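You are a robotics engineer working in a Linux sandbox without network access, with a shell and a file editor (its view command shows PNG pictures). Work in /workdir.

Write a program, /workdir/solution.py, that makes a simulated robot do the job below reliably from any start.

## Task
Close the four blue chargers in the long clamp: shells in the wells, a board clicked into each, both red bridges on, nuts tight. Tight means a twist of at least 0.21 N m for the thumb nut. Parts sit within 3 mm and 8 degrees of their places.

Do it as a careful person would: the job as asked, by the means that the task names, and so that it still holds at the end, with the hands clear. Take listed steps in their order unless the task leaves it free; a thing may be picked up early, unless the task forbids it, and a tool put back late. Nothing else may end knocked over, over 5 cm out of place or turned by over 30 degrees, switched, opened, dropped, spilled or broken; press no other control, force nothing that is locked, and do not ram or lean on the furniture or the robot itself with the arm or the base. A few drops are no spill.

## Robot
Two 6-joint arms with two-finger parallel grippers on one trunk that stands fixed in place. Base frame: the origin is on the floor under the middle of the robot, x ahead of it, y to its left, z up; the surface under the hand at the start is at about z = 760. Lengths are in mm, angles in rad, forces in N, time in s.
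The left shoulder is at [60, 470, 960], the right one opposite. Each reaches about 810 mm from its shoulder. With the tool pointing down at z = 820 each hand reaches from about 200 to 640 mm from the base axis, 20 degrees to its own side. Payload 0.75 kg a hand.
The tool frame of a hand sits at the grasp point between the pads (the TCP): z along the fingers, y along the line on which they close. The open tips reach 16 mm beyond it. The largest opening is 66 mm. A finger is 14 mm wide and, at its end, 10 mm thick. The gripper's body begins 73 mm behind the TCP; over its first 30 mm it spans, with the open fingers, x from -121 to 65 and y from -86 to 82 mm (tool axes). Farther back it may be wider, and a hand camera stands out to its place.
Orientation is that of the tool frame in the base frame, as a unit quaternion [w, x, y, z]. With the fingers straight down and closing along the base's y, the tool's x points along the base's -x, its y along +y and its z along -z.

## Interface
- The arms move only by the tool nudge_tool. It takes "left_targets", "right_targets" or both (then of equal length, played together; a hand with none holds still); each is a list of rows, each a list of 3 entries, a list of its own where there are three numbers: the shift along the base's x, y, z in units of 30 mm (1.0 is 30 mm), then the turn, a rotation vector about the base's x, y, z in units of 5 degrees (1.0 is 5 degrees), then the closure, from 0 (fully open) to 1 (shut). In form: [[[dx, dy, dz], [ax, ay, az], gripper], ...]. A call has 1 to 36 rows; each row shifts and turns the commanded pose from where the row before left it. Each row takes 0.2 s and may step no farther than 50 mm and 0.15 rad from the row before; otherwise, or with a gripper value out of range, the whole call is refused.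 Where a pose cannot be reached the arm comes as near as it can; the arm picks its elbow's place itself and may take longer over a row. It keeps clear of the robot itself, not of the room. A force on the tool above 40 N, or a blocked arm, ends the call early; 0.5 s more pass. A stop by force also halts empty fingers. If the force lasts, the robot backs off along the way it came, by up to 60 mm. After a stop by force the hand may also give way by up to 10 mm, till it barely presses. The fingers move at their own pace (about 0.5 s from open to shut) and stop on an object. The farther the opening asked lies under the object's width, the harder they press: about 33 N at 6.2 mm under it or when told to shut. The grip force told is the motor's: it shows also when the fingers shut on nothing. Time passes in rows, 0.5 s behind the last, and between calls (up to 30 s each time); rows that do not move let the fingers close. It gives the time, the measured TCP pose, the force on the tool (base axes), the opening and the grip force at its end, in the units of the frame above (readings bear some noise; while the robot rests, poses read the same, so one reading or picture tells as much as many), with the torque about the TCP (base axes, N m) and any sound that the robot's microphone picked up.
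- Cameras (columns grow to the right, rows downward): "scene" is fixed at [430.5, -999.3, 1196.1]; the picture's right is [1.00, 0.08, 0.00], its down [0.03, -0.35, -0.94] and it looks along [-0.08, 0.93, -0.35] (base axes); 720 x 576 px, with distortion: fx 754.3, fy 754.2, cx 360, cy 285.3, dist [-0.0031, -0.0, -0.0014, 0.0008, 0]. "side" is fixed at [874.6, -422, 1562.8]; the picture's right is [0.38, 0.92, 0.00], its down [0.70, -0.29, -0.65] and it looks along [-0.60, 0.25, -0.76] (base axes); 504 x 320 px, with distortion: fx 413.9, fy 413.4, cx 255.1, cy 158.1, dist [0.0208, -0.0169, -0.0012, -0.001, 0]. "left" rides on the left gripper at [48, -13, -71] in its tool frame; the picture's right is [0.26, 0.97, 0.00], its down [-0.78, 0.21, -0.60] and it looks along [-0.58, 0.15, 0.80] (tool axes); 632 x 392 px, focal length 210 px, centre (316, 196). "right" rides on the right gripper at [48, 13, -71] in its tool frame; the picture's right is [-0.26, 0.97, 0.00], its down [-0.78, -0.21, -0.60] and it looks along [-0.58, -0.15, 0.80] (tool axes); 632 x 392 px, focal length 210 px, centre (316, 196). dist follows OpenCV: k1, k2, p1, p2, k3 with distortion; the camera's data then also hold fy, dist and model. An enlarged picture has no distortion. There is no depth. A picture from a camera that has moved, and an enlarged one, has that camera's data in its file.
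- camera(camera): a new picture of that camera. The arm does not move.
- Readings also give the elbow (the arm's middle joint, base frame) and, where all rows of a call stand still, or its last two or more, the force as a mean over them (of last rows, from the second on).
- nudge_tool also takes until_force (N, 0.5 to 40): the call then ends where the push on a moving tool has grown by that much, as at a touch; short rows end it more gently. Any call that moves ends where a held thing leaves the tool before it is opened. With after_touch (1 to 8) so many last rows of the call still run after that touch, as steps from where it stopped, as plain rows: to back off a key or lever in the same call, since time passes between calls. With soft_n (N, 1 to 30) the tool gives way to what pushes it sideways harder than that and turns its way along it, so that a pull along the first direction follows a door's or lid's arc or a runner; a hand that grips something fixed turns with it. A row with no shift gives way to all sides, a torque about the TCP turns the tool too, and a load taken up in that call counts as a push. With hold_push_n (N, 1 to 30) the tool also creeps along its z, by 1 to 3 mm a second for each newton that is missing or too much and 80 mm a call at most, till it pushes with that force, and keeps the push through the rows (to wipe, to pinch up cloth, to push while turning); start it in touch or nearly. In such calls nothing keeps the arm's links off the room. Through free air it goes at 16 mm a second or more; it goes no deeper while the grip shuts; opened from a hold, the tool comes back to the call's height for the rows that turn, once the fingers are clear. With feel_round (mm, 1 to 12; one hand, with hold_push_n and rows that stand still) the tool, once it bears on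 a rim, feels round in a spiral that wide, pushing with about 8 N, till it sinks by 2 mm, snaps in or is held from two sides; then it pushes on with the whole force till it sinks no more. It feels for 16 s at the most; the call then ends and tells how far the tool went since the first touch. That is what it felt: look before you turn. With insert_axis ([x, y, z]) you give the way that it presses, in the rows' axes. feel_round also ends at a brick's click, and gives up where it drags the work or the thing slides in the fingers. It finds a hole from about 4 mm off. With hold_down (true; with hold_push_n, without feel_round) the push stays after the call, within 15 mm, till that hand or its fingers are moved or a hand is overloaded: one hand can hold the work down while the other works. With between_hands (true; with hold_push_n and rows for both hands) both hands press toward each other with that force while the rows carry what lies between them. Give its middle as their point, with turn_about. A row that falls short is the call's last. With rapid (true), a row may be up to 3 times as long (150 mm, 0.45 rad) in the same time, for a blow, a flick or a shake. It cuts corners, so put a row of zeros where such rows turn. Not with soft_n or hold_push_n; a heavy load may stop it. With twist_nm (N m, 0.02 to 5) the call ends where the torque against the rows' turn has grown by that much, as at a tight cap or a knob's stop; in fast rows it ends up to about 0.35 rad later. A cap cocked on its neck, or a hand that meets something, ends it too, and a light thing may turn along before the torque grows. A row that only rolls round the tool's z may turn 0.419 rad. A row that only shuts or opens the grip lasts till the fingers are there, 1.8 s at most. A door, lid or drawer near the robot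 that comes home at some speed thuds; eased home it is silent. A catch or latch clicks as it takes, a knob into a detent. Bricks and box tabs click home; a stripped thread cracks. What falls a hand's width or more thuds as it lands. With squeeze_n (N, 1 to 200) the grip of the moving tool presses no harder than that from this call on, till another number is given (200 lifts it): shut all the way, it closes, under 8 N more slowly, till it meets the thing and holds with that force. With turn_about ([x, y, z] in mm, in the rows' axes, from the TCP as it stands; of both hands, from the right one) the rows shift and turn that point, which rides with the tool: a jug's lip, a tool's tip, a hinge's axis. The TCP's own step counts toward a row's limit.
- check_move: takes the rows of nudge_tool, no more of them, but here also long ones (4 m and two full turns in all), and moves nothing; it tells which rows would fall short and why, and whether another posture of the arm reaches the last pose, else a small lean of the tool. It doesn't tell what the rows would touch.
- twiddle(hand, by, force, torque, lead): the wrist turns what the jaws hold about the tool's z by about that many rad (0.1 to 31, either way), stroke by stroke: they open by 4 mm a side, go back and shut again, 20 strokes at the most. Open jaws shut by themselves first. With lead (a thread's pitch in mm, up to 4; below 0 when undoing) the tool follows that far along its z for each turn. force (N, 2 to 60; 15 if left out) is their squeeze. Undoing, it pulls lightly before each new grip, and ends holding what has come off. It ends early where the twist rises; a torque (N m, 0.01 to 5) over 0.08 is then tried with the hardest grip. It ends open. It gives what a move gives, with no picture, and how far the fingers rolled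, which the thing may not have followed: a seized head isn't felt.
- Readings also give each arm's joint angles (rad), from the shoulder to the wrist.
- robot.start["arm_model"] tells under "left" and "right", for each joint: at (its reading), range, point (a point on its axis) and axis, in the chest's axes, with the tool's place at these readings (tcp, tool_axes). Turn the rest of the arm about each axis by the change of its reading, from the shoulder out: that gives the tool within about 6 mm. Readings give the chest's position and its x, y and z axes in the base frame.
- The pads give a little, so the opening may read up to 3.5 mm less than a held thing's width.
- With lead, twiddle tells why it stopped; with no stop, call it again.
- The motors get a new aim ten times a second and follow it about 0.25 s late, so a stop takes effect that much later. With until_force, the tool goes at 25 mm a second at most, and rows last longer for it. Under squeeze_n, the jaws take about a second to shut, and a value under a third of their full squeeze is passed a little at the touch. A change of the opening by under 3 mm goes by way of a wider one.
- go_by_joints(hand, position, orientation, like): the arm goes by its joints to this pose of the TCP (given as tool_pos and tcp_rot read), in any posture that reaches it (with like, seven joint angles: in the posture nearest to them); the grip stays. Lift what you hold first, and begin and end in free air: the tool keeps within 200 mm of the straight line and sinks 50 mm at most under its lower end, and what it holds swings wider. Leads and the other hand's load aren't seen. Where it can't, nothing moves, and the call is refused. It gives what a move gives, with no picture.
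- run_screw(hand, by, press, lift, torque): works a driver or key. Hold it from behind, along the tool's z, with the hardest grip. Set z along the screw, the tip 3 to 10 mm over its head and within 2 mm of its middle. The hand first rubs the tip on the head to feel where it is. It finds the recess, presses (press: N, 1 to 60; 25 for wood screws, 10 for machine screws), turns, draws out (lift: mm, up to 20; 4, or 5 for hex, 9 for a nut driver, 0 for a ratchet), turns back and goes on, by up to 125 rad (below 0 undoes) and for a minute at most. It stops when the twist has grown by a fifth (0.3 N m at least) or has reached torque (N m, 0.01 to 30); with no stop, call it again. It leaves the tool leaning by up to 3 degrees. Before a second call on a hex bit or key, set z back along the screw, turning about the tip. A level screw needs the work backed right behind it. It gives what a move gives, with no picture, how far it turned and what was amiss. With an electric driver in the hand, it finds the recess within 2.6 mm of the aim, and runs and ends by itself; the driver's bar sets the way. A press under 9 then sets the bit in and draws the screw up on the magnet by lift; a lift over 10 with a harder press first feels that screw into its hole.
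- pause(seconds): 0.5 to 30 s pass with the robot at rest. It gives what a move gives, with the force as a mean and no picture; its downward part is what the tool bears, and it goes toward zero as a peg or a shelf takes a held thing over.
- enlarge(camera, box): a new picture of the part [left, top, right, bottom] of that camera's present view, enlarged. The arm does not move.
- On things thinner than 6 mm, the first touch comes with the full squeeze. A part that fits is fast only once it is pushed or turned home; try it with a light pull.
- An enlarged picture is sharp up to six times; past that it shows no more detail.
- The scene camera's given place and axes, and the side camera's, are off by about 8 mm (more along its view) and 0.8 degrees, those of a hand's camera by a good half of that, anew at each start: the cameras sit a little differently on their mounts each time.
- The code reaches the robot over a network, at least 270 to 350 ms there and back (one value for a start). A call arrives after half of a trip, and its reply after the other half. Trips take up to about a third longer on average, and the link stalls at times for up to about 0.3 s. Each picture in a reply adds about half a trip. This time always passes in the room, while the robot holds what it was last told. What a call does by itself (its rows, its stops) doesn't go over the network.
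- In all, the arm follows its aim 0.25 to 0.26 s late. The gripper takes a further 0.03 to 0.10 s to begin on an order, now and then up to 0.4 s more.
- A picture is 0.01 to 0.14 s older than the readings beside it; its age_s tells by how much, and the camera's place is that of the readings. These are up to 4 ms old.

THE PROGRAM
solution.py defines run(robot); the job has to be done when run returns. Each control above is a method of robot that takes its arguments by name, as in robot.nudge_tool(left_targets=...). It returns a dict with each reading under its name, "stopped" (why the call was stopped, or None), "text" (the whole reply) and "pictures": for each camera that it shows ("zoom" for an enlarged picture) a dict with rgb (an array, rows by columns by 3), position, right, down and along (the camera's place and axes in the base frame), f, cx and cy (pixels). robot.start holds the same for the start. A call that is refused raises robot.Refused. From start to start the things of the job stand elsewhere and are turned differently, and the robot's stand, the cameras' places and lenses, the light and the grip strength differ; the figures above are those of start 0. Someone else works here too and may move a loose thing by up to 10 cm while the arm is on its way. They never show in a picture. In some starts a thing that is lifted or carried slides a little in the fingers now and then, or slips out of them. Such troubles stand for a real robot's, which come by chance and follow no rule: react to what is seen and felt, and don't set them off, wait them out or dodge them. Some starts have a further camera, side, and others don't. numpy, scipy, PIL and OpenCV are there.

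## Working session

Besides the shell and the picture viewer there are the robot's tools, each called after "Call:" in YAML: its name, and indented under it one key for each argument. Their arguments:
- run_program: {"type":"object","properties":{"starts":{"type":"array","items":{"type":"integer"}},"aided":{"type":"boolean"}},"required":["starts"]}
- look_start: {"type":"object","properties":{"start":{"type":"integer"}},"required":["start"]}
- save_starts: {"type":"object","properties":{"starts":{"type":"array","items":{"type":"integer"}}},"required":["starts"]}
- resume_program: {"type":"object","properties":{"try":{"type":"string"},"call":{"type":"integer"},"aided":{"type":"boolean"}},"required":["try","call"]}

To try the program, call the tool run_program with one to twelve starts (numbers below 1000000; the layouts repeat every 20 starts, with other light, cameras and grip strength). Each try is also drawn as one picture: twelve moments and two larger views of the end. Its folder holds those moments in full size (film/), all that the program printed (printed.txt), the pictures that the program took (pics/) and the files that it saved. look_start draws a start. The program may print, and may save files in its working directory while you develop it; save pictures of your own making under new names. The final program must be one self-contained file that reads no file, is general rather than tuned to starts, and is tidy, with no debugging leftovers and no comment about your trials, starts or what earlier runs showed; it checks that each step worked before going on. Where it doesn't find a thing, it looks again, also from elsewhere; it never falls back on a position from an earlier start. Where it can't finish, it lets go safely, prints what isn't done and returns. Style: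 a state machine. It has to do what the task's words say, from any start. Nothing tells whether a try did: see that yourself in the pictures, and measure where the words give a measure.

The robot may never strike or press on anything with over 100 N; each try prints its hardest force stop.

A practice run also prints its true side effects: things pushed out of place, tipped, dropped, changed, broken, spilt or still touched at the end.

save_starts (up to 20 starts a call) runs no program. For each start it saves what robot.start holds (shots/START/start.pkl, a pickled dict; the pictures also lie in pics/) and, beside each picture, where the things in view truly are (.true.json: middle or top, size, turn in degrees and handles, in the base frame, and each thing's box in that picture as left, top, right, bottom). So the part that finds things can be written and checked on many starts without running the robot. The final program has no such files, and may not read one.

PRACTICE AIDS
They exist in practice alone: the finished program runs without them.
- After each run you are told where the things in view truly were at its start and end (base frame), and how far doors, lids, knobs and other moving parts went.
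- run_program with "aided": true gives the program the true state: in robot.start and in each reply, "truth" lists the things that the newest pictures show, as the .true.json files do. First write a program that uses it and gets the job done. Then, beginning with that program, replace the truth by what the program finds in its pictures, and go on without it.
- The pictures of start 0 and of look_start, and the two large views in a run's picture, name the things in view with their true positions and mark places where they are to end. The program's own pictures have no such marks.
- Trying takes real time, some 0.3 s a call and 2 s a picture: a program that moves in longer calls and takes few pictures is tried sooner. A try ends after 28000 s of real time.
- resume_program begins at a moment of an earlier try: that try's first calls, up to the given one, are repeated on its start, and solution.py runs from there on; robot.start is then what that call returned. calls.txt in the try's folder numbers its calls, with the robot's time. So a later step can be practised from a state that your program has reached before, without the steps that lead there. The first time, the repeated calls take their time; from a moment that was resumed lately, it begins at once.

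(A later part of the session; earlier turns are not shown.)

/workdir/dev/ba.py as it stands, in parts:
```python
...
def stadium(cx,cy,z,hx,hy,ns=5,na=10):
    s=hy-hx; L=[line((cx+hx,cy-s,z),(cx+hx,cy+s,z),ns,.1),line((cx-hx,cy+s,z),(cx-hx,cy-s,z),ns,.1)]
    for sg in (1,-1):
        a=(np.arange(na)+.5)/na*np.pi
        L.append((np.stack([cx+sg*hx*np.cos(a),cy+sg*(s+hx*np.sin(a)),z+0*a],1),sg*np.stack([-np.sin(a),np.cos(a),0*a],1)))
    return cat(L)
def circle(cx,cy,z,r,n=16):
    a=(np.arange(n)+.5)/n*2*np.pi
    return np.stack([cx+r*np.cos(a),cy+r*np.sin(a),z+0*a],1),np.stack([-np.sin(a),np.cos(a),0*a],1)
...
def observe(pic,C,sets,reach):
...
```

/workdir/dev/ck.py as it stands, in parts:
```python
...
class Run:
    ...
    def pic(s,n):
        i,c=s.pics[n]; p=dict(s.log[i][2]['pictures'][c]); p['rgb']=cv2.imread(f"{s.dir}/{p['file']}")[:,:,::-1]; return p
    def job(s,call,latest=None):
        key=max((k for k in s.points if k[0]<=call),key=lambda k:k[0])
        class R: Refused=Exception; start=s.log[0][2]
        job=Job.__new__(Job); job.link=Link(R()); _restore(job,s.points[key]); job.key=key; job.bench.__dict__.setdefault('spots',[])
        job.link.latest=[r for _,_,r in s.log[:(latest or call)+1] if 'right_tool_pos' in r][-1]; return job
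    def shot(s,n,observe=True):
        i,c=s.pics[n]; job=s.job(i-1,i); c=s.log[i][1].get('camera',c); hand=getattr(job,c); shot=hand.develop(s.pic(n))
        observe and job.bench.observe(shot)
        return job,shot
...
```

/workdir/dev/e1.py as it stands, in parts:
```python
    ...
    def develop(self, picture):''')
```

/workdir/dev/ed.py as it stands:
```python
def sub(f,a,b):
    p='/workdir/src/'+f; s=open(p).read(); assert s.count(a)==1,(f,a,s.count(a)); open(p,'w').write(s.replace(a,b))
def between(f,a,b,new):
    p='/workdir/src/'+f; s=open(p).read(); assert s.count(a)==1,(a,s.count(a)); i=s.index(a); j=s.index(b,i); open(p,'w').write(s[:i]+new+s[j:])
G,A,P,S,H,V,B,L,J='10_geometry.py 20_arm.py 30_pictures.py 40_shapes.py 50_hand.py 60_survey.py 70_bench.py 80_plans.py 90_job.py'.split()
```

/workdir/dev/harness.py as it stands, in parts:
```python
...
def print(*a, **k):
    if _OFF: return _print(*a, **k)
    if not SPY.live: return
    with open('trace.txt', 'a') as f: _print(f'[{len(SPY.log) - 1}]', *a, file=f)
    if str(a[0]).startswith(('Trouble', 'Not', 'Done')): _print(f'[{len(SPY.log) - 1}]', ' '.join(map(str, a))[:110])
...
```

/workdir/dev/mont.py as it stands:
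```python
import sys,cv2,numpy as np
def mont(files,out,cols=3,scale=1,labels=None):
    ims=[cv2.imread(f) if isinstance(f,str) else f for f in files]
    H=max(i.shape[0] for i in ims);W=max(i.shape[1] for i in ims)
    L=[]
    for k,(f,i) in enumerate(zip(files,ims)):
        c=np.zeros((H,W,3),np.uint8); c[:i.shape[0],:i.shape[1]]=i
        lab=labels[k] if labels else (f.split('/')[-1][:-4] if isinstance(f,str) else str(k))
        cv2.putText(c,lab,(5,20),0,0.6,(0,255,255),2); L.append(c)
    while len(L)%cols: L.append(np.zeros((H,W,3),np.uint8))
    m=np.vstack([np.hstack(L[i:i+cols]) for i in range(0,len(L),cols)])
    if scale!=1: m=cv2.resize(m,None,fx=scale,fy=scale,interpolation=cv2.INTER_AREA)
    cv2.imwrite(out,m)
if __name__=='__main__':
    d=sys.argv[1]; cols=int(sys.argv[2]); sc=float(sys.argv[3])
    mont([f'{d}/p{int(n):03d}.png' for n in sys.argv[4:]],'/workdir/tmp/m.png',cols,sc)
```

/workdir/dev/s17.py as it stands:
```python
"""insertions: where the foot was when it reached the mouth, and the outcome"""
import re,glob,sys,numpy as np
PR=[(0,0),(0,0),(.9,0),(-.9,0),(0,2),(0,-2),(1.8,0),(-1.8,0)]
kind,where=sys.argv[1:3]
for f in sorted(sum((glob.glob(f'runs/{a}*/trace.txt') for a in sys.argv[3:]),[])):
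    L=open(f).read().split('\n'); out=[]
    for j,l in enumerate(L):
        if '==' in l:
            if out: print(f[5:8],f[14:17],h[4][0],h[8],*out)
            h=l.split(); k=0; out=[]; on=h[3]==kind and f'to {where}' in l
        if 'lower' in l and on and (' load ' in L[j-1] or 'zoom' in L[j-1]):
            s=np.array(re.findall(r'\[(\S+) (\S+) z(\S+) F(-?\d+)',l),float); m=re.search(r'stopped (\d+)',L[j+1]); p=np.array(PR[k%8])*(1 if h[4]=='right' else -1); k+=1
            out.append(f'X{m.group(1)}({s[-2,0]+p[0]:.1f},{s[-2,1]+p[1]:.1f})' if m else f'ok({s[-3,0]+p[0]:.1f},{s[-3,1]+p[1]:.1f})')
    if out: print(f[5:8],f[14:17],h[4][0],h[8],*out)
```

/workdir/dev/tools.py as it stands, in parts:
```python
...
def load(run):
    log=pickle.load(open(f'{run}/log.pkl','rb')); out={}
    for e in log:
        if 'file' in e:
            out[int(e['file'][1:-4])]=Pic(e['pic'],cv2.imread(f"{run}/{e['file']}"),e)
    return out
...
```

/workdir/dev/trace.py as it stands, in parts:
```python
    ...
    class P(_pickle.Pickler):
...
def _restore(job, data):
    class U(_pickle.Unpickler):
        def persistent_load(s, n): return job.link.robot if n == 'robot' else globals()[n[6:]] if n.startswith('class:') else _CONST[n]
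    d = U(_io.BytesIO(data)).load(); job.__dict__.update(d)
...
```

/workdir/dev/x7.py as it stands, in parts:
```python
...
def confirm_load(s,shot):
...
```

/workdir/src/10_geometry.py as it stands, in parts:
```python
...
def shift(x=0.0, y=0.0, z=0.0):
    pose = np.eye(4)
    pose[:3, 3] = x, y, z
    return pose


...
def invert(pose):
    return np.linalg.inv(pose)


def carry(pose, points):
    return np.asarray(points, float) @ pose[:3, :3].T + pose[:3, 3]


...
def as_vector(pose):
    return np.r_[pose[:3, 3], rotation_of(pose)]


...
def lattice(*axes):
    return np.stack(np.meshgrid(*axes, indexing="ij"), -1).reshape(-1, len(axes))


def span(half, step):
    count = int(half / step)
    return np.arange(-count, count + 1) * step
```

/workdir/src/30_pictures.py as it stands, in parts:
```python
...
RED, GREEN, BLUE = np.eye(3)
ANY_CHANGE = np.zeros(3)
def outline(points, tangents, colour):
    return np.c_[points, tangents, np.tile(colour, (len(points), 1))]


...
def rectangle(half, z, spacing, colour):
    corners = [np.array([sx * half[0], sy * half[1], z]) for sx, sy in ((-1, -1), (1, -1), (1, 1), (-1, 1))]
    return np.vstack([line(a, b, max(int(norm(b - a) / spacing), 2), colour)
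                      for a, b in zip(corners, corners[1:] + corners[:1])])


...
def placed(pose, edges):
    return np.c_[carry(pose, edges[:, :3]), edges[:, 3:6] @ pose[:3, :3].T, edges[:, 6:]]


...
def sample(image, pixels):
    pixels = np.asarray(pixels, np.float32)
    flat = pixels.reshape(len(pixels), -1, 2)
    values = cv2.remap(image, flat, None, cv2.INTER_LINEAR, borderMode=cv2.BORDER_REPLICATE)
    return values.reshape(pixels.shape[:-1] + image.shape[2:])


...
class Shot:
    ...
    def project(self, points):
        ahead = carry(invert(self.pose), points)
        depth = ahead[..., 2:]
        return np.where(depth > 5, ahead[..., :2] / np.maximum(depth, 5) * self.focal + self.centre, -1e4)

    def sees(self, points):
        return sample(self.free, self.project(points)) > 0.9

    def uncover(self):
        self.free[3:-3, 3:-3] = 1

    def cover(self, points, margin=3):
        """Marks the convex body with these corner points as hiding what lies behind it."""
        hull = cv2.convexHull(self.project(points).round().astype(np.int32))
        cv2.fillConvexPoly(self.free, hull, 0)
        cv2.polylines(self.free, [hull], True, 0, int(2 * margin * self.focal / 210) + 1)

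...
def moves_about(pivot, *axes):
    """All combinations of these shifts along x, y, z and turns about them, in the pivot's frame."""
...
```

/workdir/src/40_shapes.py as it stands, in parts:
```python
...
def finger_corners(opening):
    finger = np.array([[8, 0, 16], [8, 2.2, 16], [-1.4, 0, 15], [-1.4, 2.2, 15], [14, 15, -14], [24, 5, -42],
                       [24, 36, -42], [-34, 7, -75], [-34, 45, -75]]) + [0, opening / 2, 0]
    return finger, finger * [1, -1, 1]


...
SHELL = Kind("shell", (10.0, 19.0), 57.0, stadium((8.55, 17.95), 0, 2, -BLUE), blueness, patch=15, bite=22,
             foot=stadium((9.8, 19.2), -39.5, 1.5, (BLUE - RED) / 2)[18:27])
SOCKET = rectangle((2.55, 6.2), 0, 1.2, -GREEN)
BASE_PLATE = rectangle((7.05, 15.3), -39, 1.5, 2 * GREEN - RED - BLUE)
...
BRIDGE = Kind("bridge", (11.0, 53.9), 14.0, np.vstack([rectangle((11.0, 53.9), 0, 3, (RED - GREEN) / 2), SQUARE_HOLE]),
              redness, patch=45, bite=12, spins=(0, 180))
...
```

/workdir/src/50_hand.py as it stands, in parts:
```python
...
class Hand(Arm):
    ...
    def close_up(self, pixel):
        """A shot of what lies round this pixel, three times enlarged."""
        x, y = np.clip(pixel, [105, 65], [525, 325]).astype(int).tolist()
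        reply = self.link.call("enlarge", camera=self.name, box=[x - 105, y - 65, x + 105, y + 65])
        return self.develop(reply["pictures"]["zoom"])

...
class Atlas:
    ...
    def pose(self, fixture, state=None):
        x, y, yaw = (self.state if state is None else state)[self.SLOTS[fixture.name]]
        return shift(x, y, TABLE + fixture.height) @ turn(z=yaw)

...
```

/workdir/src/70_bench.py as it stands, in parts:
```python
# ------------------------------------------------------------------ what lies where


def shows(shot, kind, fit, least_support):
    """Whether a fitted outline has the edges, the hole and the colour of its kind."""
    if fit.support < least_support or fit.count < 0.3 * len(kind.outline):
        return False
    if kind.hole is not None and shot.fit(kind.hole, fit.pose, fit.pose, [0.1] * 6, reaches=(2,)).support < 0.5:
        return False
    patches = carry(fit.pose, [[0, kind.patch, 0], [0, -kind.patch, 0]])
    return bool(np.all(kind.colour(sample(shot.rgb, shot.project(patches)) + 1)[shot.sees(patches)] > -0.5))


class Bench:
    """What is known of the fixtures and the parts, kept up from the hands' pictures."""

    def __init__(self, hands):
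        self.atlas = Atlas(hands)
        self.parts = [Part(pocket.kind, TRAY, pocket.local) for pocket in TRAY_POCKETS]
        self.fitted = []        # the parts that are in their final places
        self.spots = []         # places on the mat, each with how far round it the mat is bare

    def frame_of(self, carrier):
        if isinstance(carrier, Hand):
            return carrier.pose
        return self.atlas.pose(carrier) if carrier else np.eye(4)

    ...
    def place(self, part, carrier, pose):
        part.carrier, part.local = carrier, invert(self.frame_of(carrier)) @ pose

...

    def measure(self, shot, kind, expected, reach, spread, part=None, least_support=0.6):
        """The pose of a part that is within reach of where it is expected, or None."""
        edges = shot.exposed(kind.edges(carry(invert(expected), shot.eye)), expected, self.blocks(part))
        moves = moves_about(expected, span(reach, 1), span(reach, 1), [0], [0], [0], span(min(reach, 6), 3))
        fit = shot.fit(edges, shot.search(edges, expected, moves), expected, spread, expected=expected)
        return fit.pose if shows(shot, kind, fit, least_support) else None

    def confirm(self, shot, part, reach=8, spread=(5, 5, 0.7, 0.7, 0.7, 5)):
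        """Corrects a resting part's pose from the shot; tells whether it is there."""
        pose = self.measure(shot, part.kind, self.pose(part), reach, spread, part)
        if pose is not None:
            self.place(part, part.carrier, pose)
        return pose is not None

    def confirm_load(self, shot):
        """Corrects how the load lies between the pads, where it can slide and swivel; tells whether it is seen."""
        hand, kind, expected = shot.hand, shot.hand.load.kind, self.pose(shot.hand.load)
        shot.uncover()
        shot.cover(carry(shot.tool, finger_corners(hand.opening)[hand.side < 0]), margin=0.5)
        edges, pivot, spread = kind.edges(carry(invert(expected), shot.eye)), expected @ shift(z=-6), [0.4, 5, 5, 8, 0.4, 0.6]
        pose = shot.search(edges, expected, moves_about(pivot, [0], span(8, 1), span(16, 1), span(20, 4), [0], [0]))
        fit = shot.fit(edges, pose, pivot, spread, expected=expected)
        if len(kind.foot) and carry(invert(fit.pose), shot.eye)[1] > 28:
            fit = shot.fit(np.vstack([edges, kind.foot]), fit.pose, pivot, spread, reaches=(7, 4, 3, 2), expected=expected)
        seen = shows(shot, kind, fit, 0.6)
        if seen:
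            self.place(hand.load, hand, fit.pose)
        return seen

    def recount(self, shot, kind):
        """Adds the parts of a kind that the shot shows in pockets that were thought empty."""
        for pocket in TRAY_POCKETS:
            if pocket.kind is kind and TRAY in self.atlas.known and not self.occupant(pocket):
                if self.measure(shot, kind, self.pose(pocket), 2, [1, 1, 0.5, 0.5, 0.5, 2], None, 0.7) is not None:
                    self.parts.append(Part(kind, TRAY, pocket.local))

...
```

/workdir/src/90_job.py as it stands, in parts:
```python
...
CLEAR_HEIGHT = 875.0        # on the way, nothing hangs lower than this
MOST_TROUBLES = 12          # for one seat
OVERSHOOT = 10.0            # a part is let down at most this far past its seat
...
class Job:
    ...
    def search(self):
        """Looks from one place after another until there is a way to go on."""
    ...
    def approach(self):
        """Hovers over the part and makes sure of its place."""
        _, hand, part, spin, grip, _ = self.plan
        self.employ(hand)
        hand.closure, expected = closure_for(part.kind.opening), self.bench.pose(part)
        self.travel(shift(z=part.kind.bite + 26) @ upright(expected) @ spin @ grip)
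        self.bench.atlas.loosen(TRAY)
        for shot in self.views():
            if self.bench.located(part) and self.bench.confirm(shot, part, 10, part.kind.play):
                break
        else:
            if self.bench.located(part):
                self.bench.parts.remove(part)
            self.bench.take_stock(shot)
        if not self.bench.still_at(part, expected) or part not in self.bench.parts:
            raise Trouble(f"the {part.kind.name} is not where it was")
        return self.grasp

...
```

View /workdir/tmp/m.png

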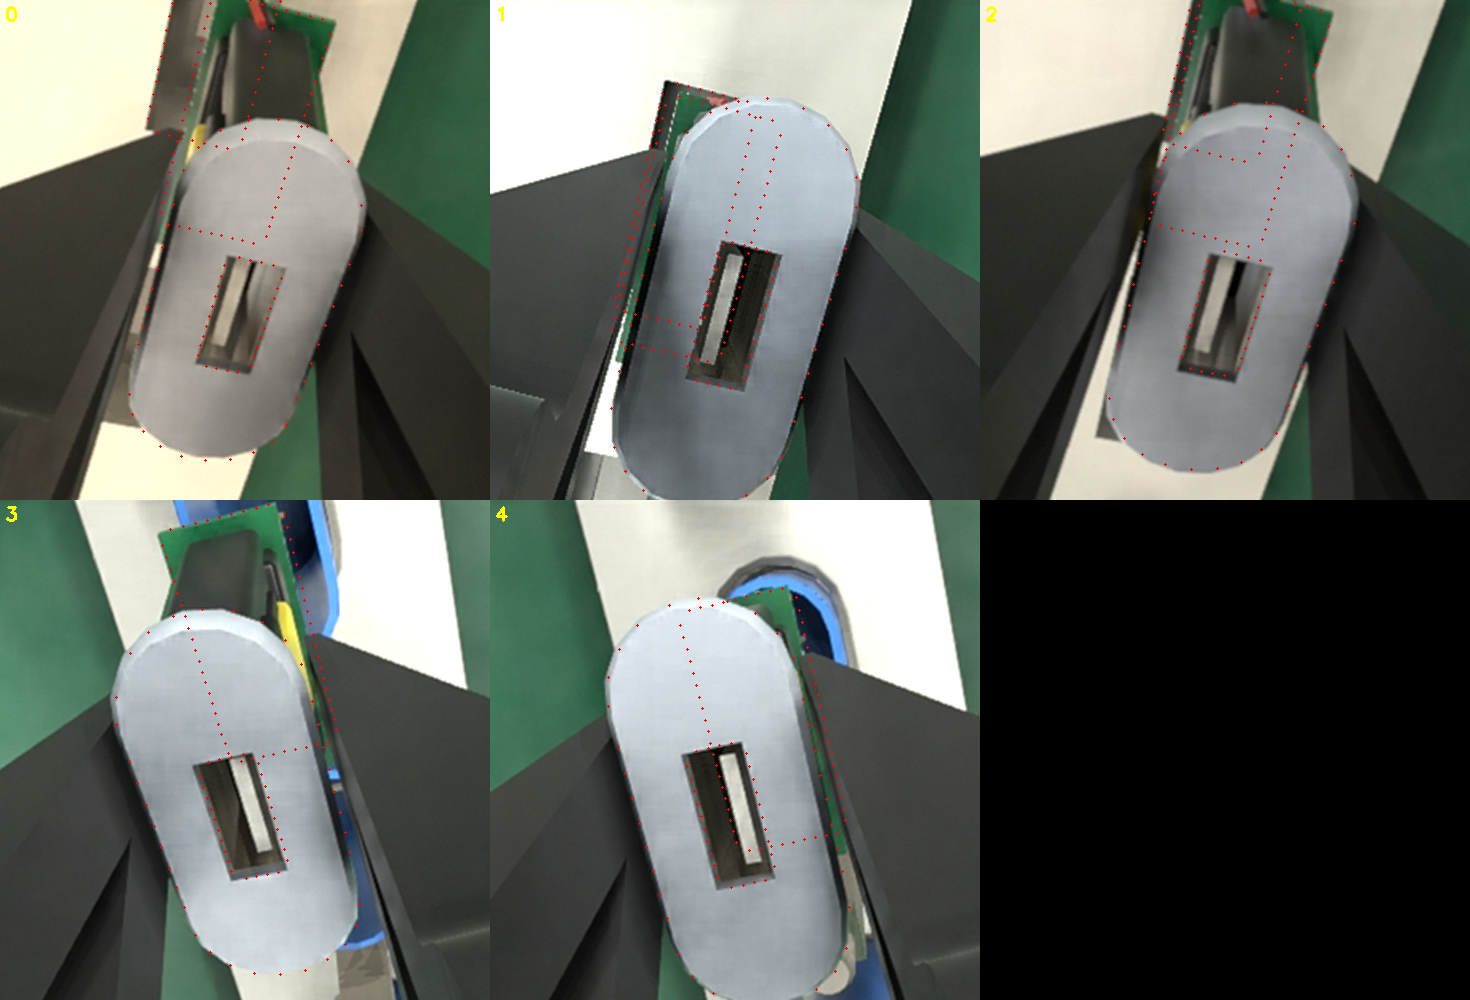

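```bash
cd /workdir; sed -i 's/s\[-3,/s[max(-3,-len(s)),/g; s/s\[-2,/s[max(-2,-len(s)),/g' dev/s17.py; python3 dev/s17.py board tray 026 031 033; echo; python3 dev/s17.py shell tray 031 033 | grep -c X;python3 dev/s17.py shell tray 033;  grep -A8 "== . board left" runs/033_start162/trace.txt | head -30 | cut -c1-210
```

```text
026 145 l 0 ok(-0.5,0.7) ok(-0.3,-0.4)
026 147 l 0 ok(0.1,-0.8)
026 147 l 0 ok(0.8,-1.8) ok(3.7,-2.1) ok(3.5,-0.5) ok(6.7,1.8) ok(3.8,-9.1) ok(4.5,1.6) ok(0.9,-3.3) ok(3.6,-3.7) ok(3.4,1.0) ok(2.0,0.9) ok(-1.3,-3.3) ok(2.3,2.6)
031 161 l 0 X15(-0.3,0.1) X15(-0.2,-0.7) X15(0.0,-1.0) X18(1.4,0.4) X18(0.6,-1.7) X15(-0.1,1.6) X15(-2.0,-0.3) X18(2.0,0.1) ok(0.2,-1.1)
031 161 l 0 X15(-0.3,0.5) X15(-0.1,-0.1) ok(-1.1,0.4)
031 165 l 0 ok(0.2,-0.5)
031 165 l 0 ok(0.5,-0.7)
031 165 l 0 X15(1.2,-1.4) ok(0.6,-0.8)
031 166 l 20 X15(-0.2,-0.9) ok(0.9,-0.5)
031 167 l 0 ok(0.4,-0.1)
031 167 l 0 ok(0.1,-0.5)
031 167 l 0 ok(1.2,-0.8)
031 172 l 0 ok(0.5,-0.2)
031 174 l 0 X15(0.2,0.1) ok(1.0,-0.7)
031 179 l 0 ok(0.9,-1.0)
031 179 l 0 ok(0.2,-1.4)
031 179 l 0 ok(0.2,-0.9)
033 161 l 0 ok(0.0,0.7)
033 161 l 0 ok(0.6,-0.6)
033 162 l 0 X15(0.6,-0.4) X15(-0.3,-0.4) ok(-0.5,-1.7)
033 162 l 0 ok(-0.8,-0.6)
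033 162 l 0 X17(2.0,-1.4) ok(-0.6,-0.7)
033 165 l 0 ok(-0.7,1.3)
033 165 l 0 ok(0.6,-0.3)
033 165 l 0 X15(0.5,0.3) ok(0.6,-0.4)
033 166 l 20 ok(0.6,-0.2)
033 169 l 0 X14(0.8,-1.3) X14(1.1,-0.2) ok(-0.9,-0.3)
033 169 l 0 X15(-1.3,1.7) ok(-0.1,0.2)
033 169 l 0 ok(0.9,0.3)
033 178 l 0 ok(0.7,-0.8)

13
033 161 l 0 ok(0.5,-2.4)
033 161 l 0 ok(0.2,1.4)
033 162 l 16 X9(1.1,-1.0) ok(0.5,-1.2)
033 162 l 16 ok(0.1,0.2)
033 165 l 0 ok(-0.4,-0.5)
033 165 l 0 ok(-0.4,-0.2)
033 165 l 0 X15(-0.9,0.5) ok(0.5,-0.4)
033 166 l 40 X9(1.5,-1.8) ok(0.7,-0.1)
033 169 l 0 X8(1.0,-0.6) ok(0.5,0.3)
033 169 l 0 ok(0.8,-1.9)
033 178 l 0 ok(0.9,-0.9)
033 178 l 0 ok(1.4,-1.5)
[351] == 5 board left cost 22 tilt 0 along 0 from (419 78 811) to tray (-27 -90 22)
[354]    confirm p40 board True s1.00/64 moved (-0.1 0.0 -0.1 0.1 0.1 0.6) at (-27.1 -30.0 21.7) 
[360]    lower n6 met=False [-1.9 -0.0 z22.0 F4] [0.1 -0.4 z15.1 F3] [0.2 0.2 z11.5 F2] [-0.1 0.6 z8.6 F2] [-0.4 0.1 z2.8 F2] [-1.2 0.7 z0.6 F1]
[367]    load p41 True s0.78/79 slid (0.5 -0.4 -1.5 -0.0 0.3 0.0) w15.9 
[379]    lower n11 met=True [-0.5 0.9 z30.2 F2] [0.1 0.0 z27.2 F3] [0.4 -0.3 z26.8 F2] [0.4 -0.1 z25.5 F5] [0.4 -0.1 z25.4 F4] [0.6 -0.4 z25.4 F6] [1.8 -2.4 z25.2 F15]
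[383] Trouble: the board stopped 15 mm over its seat.
[385]    load p43 True s0.80/79 slid (-0.5 0.2 2.0 0.3 -0.0 -0.1) w15.9 
[398]    lower n12 met=True [0.9 -0.3 z30.2 F2] [-1.9 1.9 z26.6 F2] [-1.3 1.0 z26.3 F1] [-1.0 0.4 z26.0 F1] [-0.6 0.2 z26.2 F1] [-0.3 -0.4 z24.8 F2] [0.9 -2.1 z24.7 F12]
[400] Trouble: the board stopped 15 mm over its seat.
--
[482] == 6 board left cost 22 tilt 0 along 0 from (426 137 811) to tray (-27 -90 22)
[485]    confirm p52 board True s1.00/64 moved (0.1 -0.0 -0.0 0.1 0.1 0.2) at (-26.9 30.0 21.8) 
[492]    lower n7 met=False [-1.1 -1.1 z24.3 F3] [-1.7 -0.4 z18.0 F3] [-1.2 -0.0 z11.9 F2] [-0.3 0.9 z7.6 F2] [0.0 1.1 z4.7 F3] [0.3 0.7 z2.0 F3] [0.1 0.2 z0.2 F3]
[499]    load p53 True s0.80/79 slid (-0.2 0.0 0.1 0.0 -0.2 -0.1) w15.9 
[520]    lower n20 met=True [1.0 -0.6 z25.0 F2] [0.8 -0.6 z24.6 F2] [0.1 -0.8 z20.6 F2] [0.6 -1.3 z18.0 F3] [-0.8 -0.6 z13.5 F1] [-0.3 -0.9 z11.7 F3] [0.4 -1.2 z10.1 F10]
[526]    confirm p55 board True s0.94/64 moved (-0.2 0.5 -0.4 0.1 0.3 0.1) at (-26.8 -90.5 21.4) 
[526] == 6 board right cost 8 tilt 8 along -1 from (414 17 810) to clamp (0 -29 29)
[529]    confirm p56 board True s0.93/64 moved (-0.1 0.2 0.2 0.0 -0.0 -0.4) at (-26.9 -90.3 21.6) 
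[536]    lower n7 met=False [-0.8 -3.0 z18.3 F2] [-0.9 -1.5 z13.4 F2] [-1.5 -2.1 z4.3 F2] [-1.5 -1.0 z4.2 F2] [0.2 0.5 z3.7 F2] [0.3 0.5 z2.9 F3] [-0.0 -0.6 z0.2 F1]
--
[579] == 7 board left cost 22 tilt 0 along 0 from (432 197 811) to tray (-27 -90 22)
[582]    confirm p60 board True s0.93/64 moved (0.1 -0.2 -0.1 0.0 0.0 0.3) at (-26.9 89.8 21.7) 
[589]    lower n7 met=False [-2.3 -0.9 z25.3 F3] [0.1 0.6 z17.2 F2] [0.3 0.3 z12.8 F3] [0.4 0.1 z9.3 F3] [0.5 -0.2 z5.9 F3] [0.5 -0.2 z3.4 F3] [-0.4 0.3 z-0.4 F2]
[596]    load p61 True s0.82/79 slid (-0.4 0.3 -0.4 0.3 -0.0 0.1) w15.9 
[611]    lower n14 met=True [-0.4 1.5 z28.0 F0] [0.4 -1.6 z29.7 F1] [-1.8 1.2 z25.1 F2] [-2.0 0.5 z25.5 F0] [1.4 -1.6 z27.2 F2] [2.0 -1.4 z26.7 F4] [2.2 -1.7 z26.8 F10]
[613] Trouble: the board stopped 17 mm over its seat.
[615]    load p63 True s0.81/79 slid (0.4 0.6 0.9 -0.1 0.1 -0.1) w15.9 
[629]    lower n13 met=True [0.4 -0.1 z27.3 F2] [-0.9 1.0 z21.9 F1] [0.1 0.6 z19.9 F2] [0.2 -0.4 z19.1 F2] [-0.6 -0.7 z13.5 F2] [-0.4 0.0 z12.1 F3] [0.3 -0.4 z10.5 F9]
[635]    confirm p65 board True s0.93/64 moved (0.4 0.6 0.1 0.4 0.1 -0.4) at (-26.5 -89.9 21.9) 
```

```bash
cd /workdir/dev; cat > e2.py <<'E'
from ed import *
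sub(S,'''SOCKET = rectangle(''','''SHELL_RIM = np.vstack([SHELL.outline, stadium((9.85, 19.1), 0, 1.5, ANY_CHANGE)])
PRONG_HEADS = np.vstack([placed(shift(y=y), rectangle((2.9, 0.55), -38, 0.7, RED)) for y in (-6.35, 6.35)])
SOCKET = rectangle(''')
sub(B,'''class Bench:
''','''def by_prongs(shot, pose):
    """A held shell's pose, corrected by the prongs' heads where they show on its floor; they tell its swivel best."""
    heads, eye = PRONG_HEADS[:, :3], carry(invert(pose), shot.eye)
    at_rim = heads + (eye - heads) * heads[:, 2:] / (heads[:, 2:] - eye[2])
    prongs = PRONG_HEADS[np.all(abs(at_rim[:, :2]) < [7, 13], axis=1)]
    if len(prongs) < 9:
        return pose
    close = shot.hand.close_up(shot.project(pose[:3, 3]))
    close.uncover()
    better = close.fit(SHELL_RIM, pose, pose, PLAY_IN_GRIP, reaches=(6, 4)).pose
    better = close.search(prongs, better, moves_about(better, [0], [0], [0], span(8, 0.25), span(1, 0.5), [0]))
    better = close.fit(np.vstack([SHELL_RIM, prongs]), better, better, PLAY_IN_GRIP, reaches=(4, 3)).pose
    return better if close.fit(prongs, better, better, [0.01] * 6, reaches=(2,)).support > 0.5 else pose


class Bench:
''')
sub(B,'''what lies where

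''','''what lies where

PLAY_IN_GRIP = (0.4, 5, 5, 8, 0.4, 0.6)     # between the pads a part can slide and swivel

''')
between(B,'''    def confirm_load(self, shot):''','''    def recount(''','''    def confirm_load(self, shot):
        """Corrects how the load lies between the pads; tells whether it is seen."""
        hand, kind, expected = shot.hand, shot.hand.load.kind, self.pose(shot.hand.load)
        shot.uncover()
        shot.cover(carry(shot.tool, finger_corners(hand.opening)[hand.side < 0]), margin=0.5)
        edges, pivot = kind.edges(carry(invert(expected), shot.eye)), expected @ shift(z=-6)
        moves = moves_about(pivot, [0], span(max(kind.half[1] / 3, 10), 1), span(16, 1), span(20, 4), [0], [0])
        fit = shot.fit(edges, shot.search(edges, expected, moves), pivot, PLAY_IN_GRIP, expected=expected)
        if len(kind.foot) and carry(invert(fit.pose), shot.eye)[1] > 28:
            edges = np.vstack([edges, kind.foot])
            fit = shot.fit(edges, fit.pose, pivot, PLAY_IN_GRIP, reaches=(7, 4, 3, 2), expected=expected)
        seen = shows(shot, kind, fit, 0.55)
        if seen:
            self.place(hand.load, hand, by_prongs(shot, fit.pose) if kind is SHELL else fit.pose)
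        return seen

''')
sub(J,'MOST_TROUBLES = 12 ','MOST_TROUBLES = 24 ')
E
python3 e2.py; cat > z4.py <<'E'
from ck import *
R=Run('031_start166'); ims=[]
for n in (54,55,57,60):
    job,s=R.shot(n); h=job.hand; before=h.load.local.copy(); r=job.bench.confirm_load(s); P=s.last.pose
    im=np.ascontiguousarray(np.clip(s.rgb,0,255).astype(np.uint8)[:,:,::-1]); im=cv2.resize(im,None,fx=2,fy=2,interpolation=cv2.INTER_CUBIC)
    for x,y in (s.project(carry(P,BRIDGE.outline[:,:3]))+.5)*2-.5: cv2.circle(im,(int(round(x)),int(round(y))),1,(0,255,255),-1)
    print(as_vector(invert(job.bench.frame_of(h)@before)@P)); ims.append(im[140:640,460:860])
mont(ims,'/workdir/tmp/m.png',4)
E
python3 z4.py
```

```text
   load p0 True s0.91/86 slid (-0.3 -21.7 -0.7 0.0 -0.0 0.1) w20.8 
[ -0.33 -21.67  -0.66   0.03  -0.05   0.13]
   load p0 True s0.90/88 slid (-0.1 -19.3 0.5 -0.7 -0.1 0.2) w20.8 
[ -0.09 -19.27   0.55  -0.74  -0.08   0.19]
   load p0 True s0.91/86 slid (-0.2 -21.4 -0.3 0.3 -0.0 0.1) w20.8 
[ -0.2  -21.44  -0.3    0.32  -0.02   0.13]
   load p0 True s0.91/86 slid (-0.2 -21.5 -0.4 0.3 -0.0 0.1) w20.8 
[ -0.22 -21.52  -0.36   0.33  -0.01   0.07]
```

View /workdir/tmp/m.png

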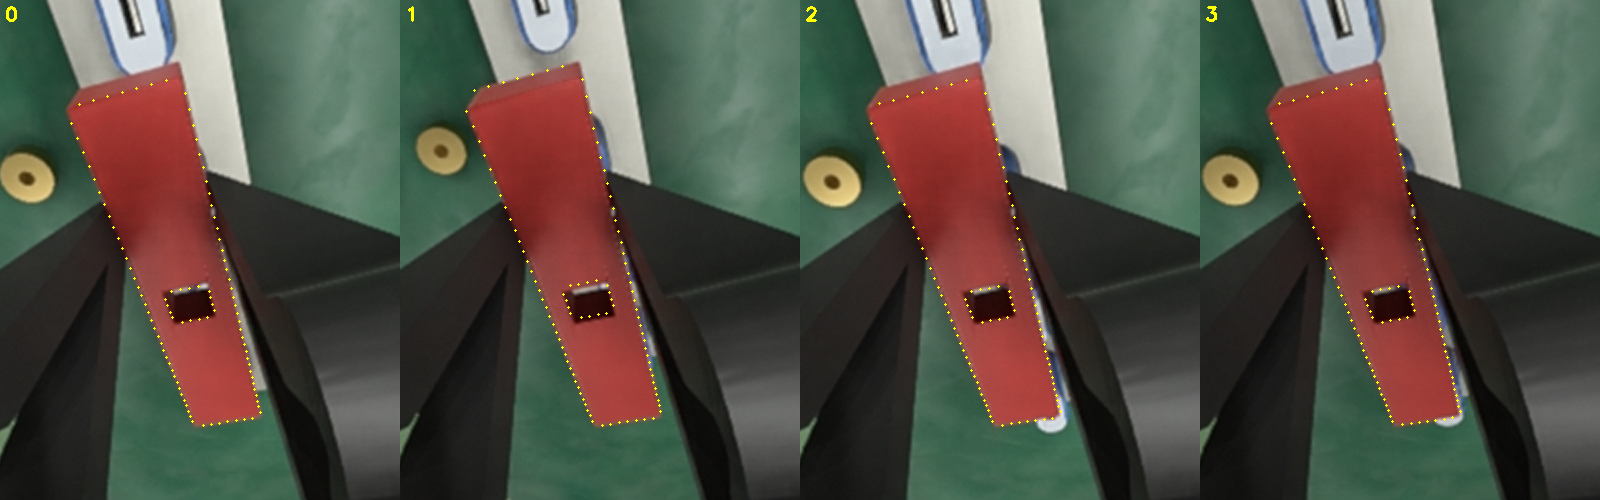

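```bash
cd /workdir; grep -A6 "== 8 bridge" runs/031_start166/trace.txt | cut -c1-180; python3 - <<'E'
import pickle
log=pickle.load(open('/workdir/runs/031_start166/log.pkl','rb'))
for i in list(range(517,541)):
    n,k,r=log[i]
    print(i,n,r.get('right_tool_pos'),r.get('right_width'),[(t['centre'],t['yaw'],t['tilt']) for t in r.get('truth',[]) if 'bridge' in t['name'] and t['centre'][1]<100],r.get('heard') or '')
E
```

```text
[519] == 8 bridge right cost 0 tilt 0 along 0 from (381 -11 774) to clamp (0 65 43)
[521]    confirm p51 bridge False s0.54/100 moved (-0.0 0.0 0.0 -0.0 0.0 -0.0) at (380.9 -11.0 774.4) 
[523]    confirm p52 bridge False s0.55/100 moved (-0.0 0.0 0.0 -0.0 0.0 -0.0) at (380.9 -11.0 774.4) 
[525]    confirm p53 bridge True s0.66/88 moved (-4.9 0.4 0.7 -0.1 0.2 -4.5) at (376.0 -11.2 775.0) 
[534]    lower n8 met=False [-0.4 1.9 z15.9 F1] [-0.4 1.8 z12.6 F1] [0.9 1.1 z9.8 F2] [-1.7 -2.4 z2.6 F1] [-0.9 -1.7 z1.9 F2] [0.9 0.7 z1.0 F1] [-0.1 0.1 z0.3 F1]
[539]    load p54 False s0.58/86 slid (0.0 0.0 -0.0 -0.0 0.0 -0.0) w20.8 
[541]    load p55 False s0.59/86 slid (0.0 0.0 -0.0 -0.0 0.0 -0.0) w20.8 
517 nudge_tool [510.8, -427.3, 862.7] 0.0 [([372.0, -27.0, 767.0], -87.0, 0)] 
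518 nudge_tool [511.1, -427.0, 863.5] 28.9 [([372.0, -27.0, 767.0], -87.0, 0)] 
519 camera None None [([372.0, -27.0, 767.0], -87.0, 0)] 
520 nudge_tool [372.1, -10.1, 816.7] 34.9 [([372.0, -27.0, 767.0], -87.0, 0)] 
521 camera None None [([372.0, -27.0, 767.0], -87.0, 0)] 
522 nudge_tool [372.6, -8.9, 840.0] 34.9 [([372.0, -27.0, 767.0], -87.0, 0)] 
523 camera None None [([372.0, -27.0, 767.0], -87.0, 0)] 
524 nudge_tool [372.7, -34.8, 861.6] 34.9 [([372.0, -27.0, 767.0], -87.0, 0)] 
525 camera None None [([372.0, -27.0, 767.0], -87.0, 0)] 
526 nudge_tool [371.6, -11.0, 812.5] 34.9 [([372.0, -27.0, 767.0], -87.0, 0)] 
527 nudge_tool [371.8, -9.3, 805.7] 34.9 [([372.0, -27.0, 767.0], -87.0, 0)] 
528 nudge_tool [370.3, -7.7, 797.6] 34.9 [([372.0, -27.0, 767.0], -87.0, 0)] 
529 nudge_tool [370.4, -7.7, 794.3] 34.9 [([372.0, -27.0, 767.0], -87.0, 0)] 
530 nudge_tool [371.6, -8.4, 791.5] 34.9 [([372.0, -27.0, 767.0], -87.0, 0)] 
531 nudge_tool [369.2, -11.7, 784.3] 34.9 [([372.0, -27.0, 767.0], -87.0, 0)] 
532 nudge_tool [370.0, -11.0, 783.6] 34.9 [([372.0, -27.0, 767.0], -87.0, 0)] 
533 nudge_tool [371.7, -8.9, 782.7] 34.9 [([372.0, -27.0, 767.0], -87.0, 0)] 
534 nudge_tool [370.8, -9.4, 782.0] 34.9 [([372.0, -27.0, 767.0], -87.0, 0)] 
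535 nudge_tool [371.1, -9.5, 781.9] 20.8 [([372.0, -27.0, 767.0], -87.0, 0)] 
536 nudge_tool [369.9, -11.1, 784.0] 20.8 [([371.0, -29.0, 770.0], -87.0, 1)] 
537 nudge_tool [370.8, -8.7, 793.1] 20.8 [([372.0, -27.0, 779.0], -87.0, 0)] 
538 nudge_tool [511.2, -267.2, 899.7] 20.8 [([512.0, -287.0, 886.0], -90.0, 1)] 
539 camera None None [([512.0, -287.0, 886.0], -90.0, 1)] 
540 nudge_tool [510.1, -269.2, 925.4] 20.8 [([511.0, -290.0, 912.0], -90.0, 0)] 
```

```bash
cd /workdir; cat > dev/s18.py <<'E'
"""supports of confirm fits by kind and stage"""
import re,glob,sys,collections,numpy as np
S=collections.defaultdict(list)
for f in sorted(sum((glob.glob(f'runs/{a}*/trace.txt') for a in sys.argv[1:]),[])):
    stage='pre'
    for l in open(f):
        if '==' in l: stage='pre'; h=l.split()
        if 'lower' in l: stage='post'
        m=re.search(r'confirm p(\d+) (\w+) (\w+) s(\S+)/',l)
        if m: S[m.group(2),stage,m.group(3)].append((float(m.group(4)),f[5:8]+f[14:17]+'p'+m.group(1)))
        m=re.search(r'load p(\d+) (\w+) s(\S+)/',l)
        if m: S[h[3],'load',m.group(2)].append((float(m.group(3)),f[5:8]+f[14:17]+'p'+m.group(1)))
for k,v in sorted(S.items()):
    v.sort(); print(k,len(v),'median',v[len(v)//2][0],*[f'{a}:{b}' for a,b in (v[:4] if k[2]=='True' else v[-4:])])
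E
python3 dev/s18.py 026 031 033
```

```text
('board', 'load', 'True') 141 median 0.82 0.66:033169p64 0.71:031161p53 0.72:026147p43 0.72:026156p16
('board', 'post', 'False') 3 median 0.28 0.26:026147p34 0.28:026147p33 0.31:026147p35
('board', 'post', 'True') 99 median 0.96 0.84:031165p62 0.85:033169p48 0.86:033169p66 0.87:026143p20
('board', 'pre', 'True') 103 median 0.96 0.8:031161p57 0.8:033161p57 0.84:031179p27 0.87:031167p40
('bridge', 'load', 'False') 42 median 0.58 0.59:031166p55 0.59:031166p58 0.59:031166p61 0.59:031166p76
('bridge', 'load', 'True') 26 median 0.95 0.83:026143p25 0.83:031163p39 0.9:031163p36 0.9:031167p62
('bridge', 'post', 'True') 26 median 1.0 0.94:026143p26 0.98:026153p23 0.98:031161p62 0.98:031161p68
('bridge', 'pre', 'False') 11 median 0.14 0.23:026143p22 0.51:026143p21 0.54:031166p51 0.55:031166p52
('bridge', 'pre', 'True') 32 median 1.0 0.66:031166p53 0.91:026143p24 0.96:031163p35 0.97:026156p21
('nut', 'load', 'True') 23 median 0.83 0.69:031163p45 0.71:026143p28 0.71:031163p56 0.73:031168p44
('nut', 'post', 'False') 1 median 0.6 0.6:031163p65
('nut', 'post', 'True') 311 median 0.95 0.66:031163p64 0.66:031163p68 0.66:031163p74 0.67:031163p71
('nut', 'pre', 'False') 3 median 0.15 0.11:031167p64 0.15:031167p65 0.17:031167p66
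('nut', 'pre', 'True') 23 median 1.0 0.99:031163p55 1.0:026140p27 1.0:026143p27 1.0:026153p24
('shell', 'load', 'True') 201 median 0.87 0.62:031169p10 0.64:031172p19 0.65:033169p10 0.67:031169p16
('shell', 'post', 'False') 2 median 1.0 1.0:031161p11 1.0:033161p12
('shell', 'post', 'True') 107 median 1.0 0.97:031162p20 0.97:033169p36 0.98:033166p39 1.0:026140p11
('shell', 'pre', 'False') 5 median 1.0 0.95:033169p14 1.0:026147p21 1.0:031161p19 1.0:033169p13
('shell', 'pre', 'True') 121 median 1.0 0.93:031166p30 0.95:031165p12 0.95:033166p36 0.96:031167p23
```

```bash
cd /workdir; grep -h "confirm p.* shell False" runs/0{26,31,33}*/trace.txt | cut -c1-120; cat > dev/z5.py <<'E'
from ck import *
ims=[]
for run,n in (('031_start161',11),('031_start161',19),('033_start169',13),('033_start169',14),('033_start169',15),('033_start161',12)):
    R=Run(run); job,s=R.shot(n); part=job.plan.part; P=job.bench.pose(part); pa=carry(P,[[0,15,0],[0,-15,0]]); px=s.project(pa)
    print(run,n,job.key,job.hand.name,sample(s.rgb,px).round(),s.sees(pa))
    c=s.project(P[:3,3]).astype(int); im=np.ascontiguousarray(s.rgb.astype(np.uint8)[:,:,::-1])
    for x,y in px: cv2.circle(im,(int(x),int(y)),1,(0,255,255),-1)
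    ims.append(cv2.resize(im[c[1]-45:c[1]+45,c[0]-45:c[0]+45],None,fx=2.8,fy=2.8,interpolation=cv2.INTER_CUBIC))
mont(ims,'/workdir/tmp/m.png',6)
E
cd dev; python3 z5.py
```

```text
[133]    confirm p21 shell False s1.00/7 moved (0.0 0.0 0.0 0.0 -0.0 0.0) at (27.5 -91.2 33.0) 
[135]    confirm p22 shell False s0.00/0 moved (0.0 -0.0 0.0 0.0 0.0 0.0) at (27.5 -91.2 33.0) 
[47]    confirm p11 shell False s1.00/46 moved (0.0 0.0 0.0 0.0 0.0 -0.0) at (0.0 101.9 26.0) 
[127]    confirm p19 shell False s1.00/46 moved (0.0 0.0 0.0 -0.0 -0.0 0.0) at (27.4 -89.9 32.2) 
[50]    confirm p12 shell False s1.00/46 moved (0.0 0.0 0.0 0.0 0.0 0.0) at (0.1 102.4 26.0) 
[53]    confirm p13 shell False s1.00/36 moved (0.0 0.0 0.0 0.0 0.0 0.0) at (27.0 -30.0 33.0) 
[55]    confirm p14 shell False s0.95/46 moved (0.0 0.0 0.0 0.0 0.0 0.0) at (27.0 -30.0 33.0) 
031_start161 11 (46, 'verify') right [[15. 20. 29.]
 [26. 44. 71.]] [ True  True]
031_start161 19 (124, 'choose') left [[10. 16. 28.]
 [16. 34. 60.]] [ True  True]
033_start169 13 (50, 'choose') right [[ 71. 110.  85.]
 [ 71. 110.  85.]] [False False]Traceback (most recent call last):
  File "/workdir/dev/z5.py", line 8, in <module>
    ims.append(cv2.resize(im[c[1]-45:c[1]+45,c[0]-45:c[0]+45],None,fx=2.8,fy=2.8,interpolation=cv2.INTER_CUBIC))
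               ~~~~~~~~~~^^^^^^^^^^^^^^^^^^^^^^^^^^^^^^^^^^^^^^^^^^^^^^^^^^^^^^^^^^^^^^^^^^^^^^^^^^^^^^^^^^^^^^
cv2.error: OpenCV(4.12.0) /io/opencv/modules/imgproc/src/resize.cpp:4208: error: (-215:Assertion failed) !ssize.empty() in function 'resize'
```

View /workdir/tmp/m.png

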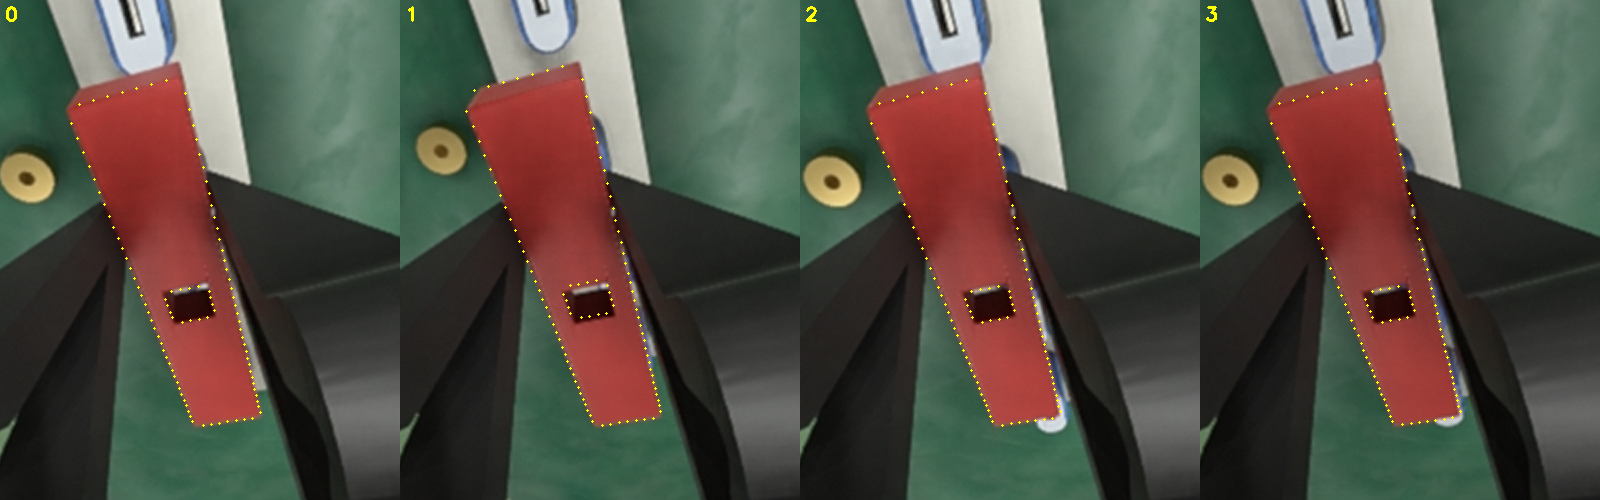

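```bash
cd /workdir/dev; cat > e3.py <<'E'
from ed import *
between(B,'''    patches = carry(fit.pose''','''

def by_prongs''','''    patches = [carry(fit.pose, lattice(span(2, 1), span(2, 1) + y, [0])) for y in (kind.patch, -kind.patch)]
    return all(np.median(kind.colour(sample(shot.rgb, shot.project(patch)) + 1)) > -0.5
               for patch in patches if shot.sees(patch).all())
''')
sub(B,'''    def confirm(self, shot, part, reach=8, spread=(5, 5, 0.7, 0.7, 0.7, 5)):''','''    def confirm(self, shot, part, reach, spread, least_support=0.6):''')
sub(B,'''reach, spread, part)
        if pose is not None:''','''reach, spread, part, least_support)
        if pose is not None:''')
sub(B,'''reach, spread, part=None, least_support=0.6):''','''reach, spread, part, least_support):''')
sub(J,'''part, 10, part.kind.play):''','''part, 10, part.kind.play, 0.75):''')
sub(B,'''shows(shot, kind, fit, 0.55)''','''shows(shot, kind, fit, 0.75 if kind is BRIDGE else 0.55)''')
E
python3 e3.py; cat > z5.py <<'E'
from ck import *
for run,n in (('031_start161',11),('031_start161',19),('033_start169',13),('033_start169',14),('033_start161',12),('031_start166',53),('031_start163',65)):
    R=Run(run); i,c=R.pics[n]
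    key=max((k for k in R.points if k[0]<i),key=lambda k:(k[0],k[1]!='choose')); job=R.job(i-1,i); L=job.link.latest; _restore(job,R.points[key]); job.link.latest=L
    hand=getattr(job,c); s=hand.develop(R.pic(n)); job.bench.observe(s); part=job.plan.part
    job.bench.confirm(s,part,10,part.kind.play,.75)
E
python3 z5.py; sed -i 's/max((k for k in s.points if k\[0\]<=call),key=lambda k:k\[0\])/max((k for k in s.points if k[0]<=call),key=lambda k:(k[0],k[1]!="choose"))/' ck.py
```

```text
Traceback (most recent call last):
  File "/workdir/dev/z5.py", line 4, in <module>
    key=max((k for k in R.points if k[0]<i),key=lambda k:(k[0],k[1]!='choose')); job=R.job(i-1,i); L=job.link.latest; _restore(job,R.points[key]); job.link.latest=L
                                                                                                                      ^^^^^^^^
NameError: name '_restore' is not defined
```

```bash
cd /workdir/dev; cat > z5.py <<'E'
from ck import *
for run,n in (('031_start161',11),('031_start161',19),('033_start169',13),('033_start169',14),('033_start161',12),('031_start166',53),('031_start163',65)):
    job,s=Run(run).shot(n); part=job.plan.part
    job.bench.confirm(s,part,10,part.kind.play,.75)
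E
python3 z5.py
```

```text
   confirm p0 shell True s1.00/46 moved (0.3 -0.1 0.0 0.0 0.0 0.2) at (0.4 101.8 26.0) 
   confirm p0 shell True s1.00/46 moved (0.3 -0.3 0.9 -0.2 0.0 0.2) at (27.7 -90.2 33.1) 
   confirm p0 shell True s1.00/36 moved (0.0 0.4 -0.4 -0.2 0.0 -0.7) at (27.0 -29.6 32.6) 
   confirm p0 shell False s0.95/46 moved (-0.0 0.0 0.0 0.0 0.0 0.0) at (27.0 -30.0 33.0) 
   confirm p0 shell True s1.00/46 moved (0.5 0.3 0.0 0.0 0.0 -0.0) at (0.6 102.6 26.0) 
   confirm p0 bridge False s0.67/88 moved (-0.0 0.0 0.0 -0.0 0.0 -0.0) at (380.9 -11.0 774.4) 
   confirm p0 nut False s0.60/52 moved (0.0 0.0 0.0 -0.0 0.0 -0.0) at (-0.3 -64.8 59.0) 
```

```bash
cd /workdir/dev; cat > z5.py <<'E'
from ck import *
ims=[]
for run,n in (('033_start169',14),('031_start163',65)):
    job,s=Run(run).shot(n); part=job.plan.part; job.bench.confirm(s,part,10,part.kind.play,.75); P=s.last.pose; k=part.kind
    pa=np.vstack([carry(P,lattice(span(2,1),span(2,1)+y,[0])) for y in (k.patch,-k.patch)]); px=s.project(pa); print(np.median(sample(s.rgb,px).reshape(2,-1,3),1))
    c=s.project(P[:3,3]).astype(int); im=np.ascontiguousarray(s.rgb.astype(np.uint8)[:,:,::-1]); im=cv2.resize(im,None,fx=4,fy=4,interpolation=cv2.INTER_CUBIC)
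    for x,y in np.vstack([px,s.project(carry(P,k.outline[:,:3]))])*4+1.5: cv2.circle(im,(int(x),int(y)),1,(0,255,255),-1)
    ims.append(im[c[1]*4-180:c[1]*4+180,c[0]*4-220:c[0]*4+220])
mont(ims,'/workdir/tmp/m.png',2)
E
python3 z5.py
```

```text
   confirm p0 shell False s0.95/46 moved (-0.0 0.0 0.0 0.0 0.0 0.0) at (27.0 -30.0 33.0) 
[[21.51 44.94 80.88]
 [68.44 74.39 81.06]]
   confirm p0 nut False s0.60/52 moved (0.0 0.0 0.0 -0.0 0.0 -0.0) at (-0.3 -64.8 59.0) 
[[60.56 49.   24.32]
 [76.09 61.66 32.66]]
```

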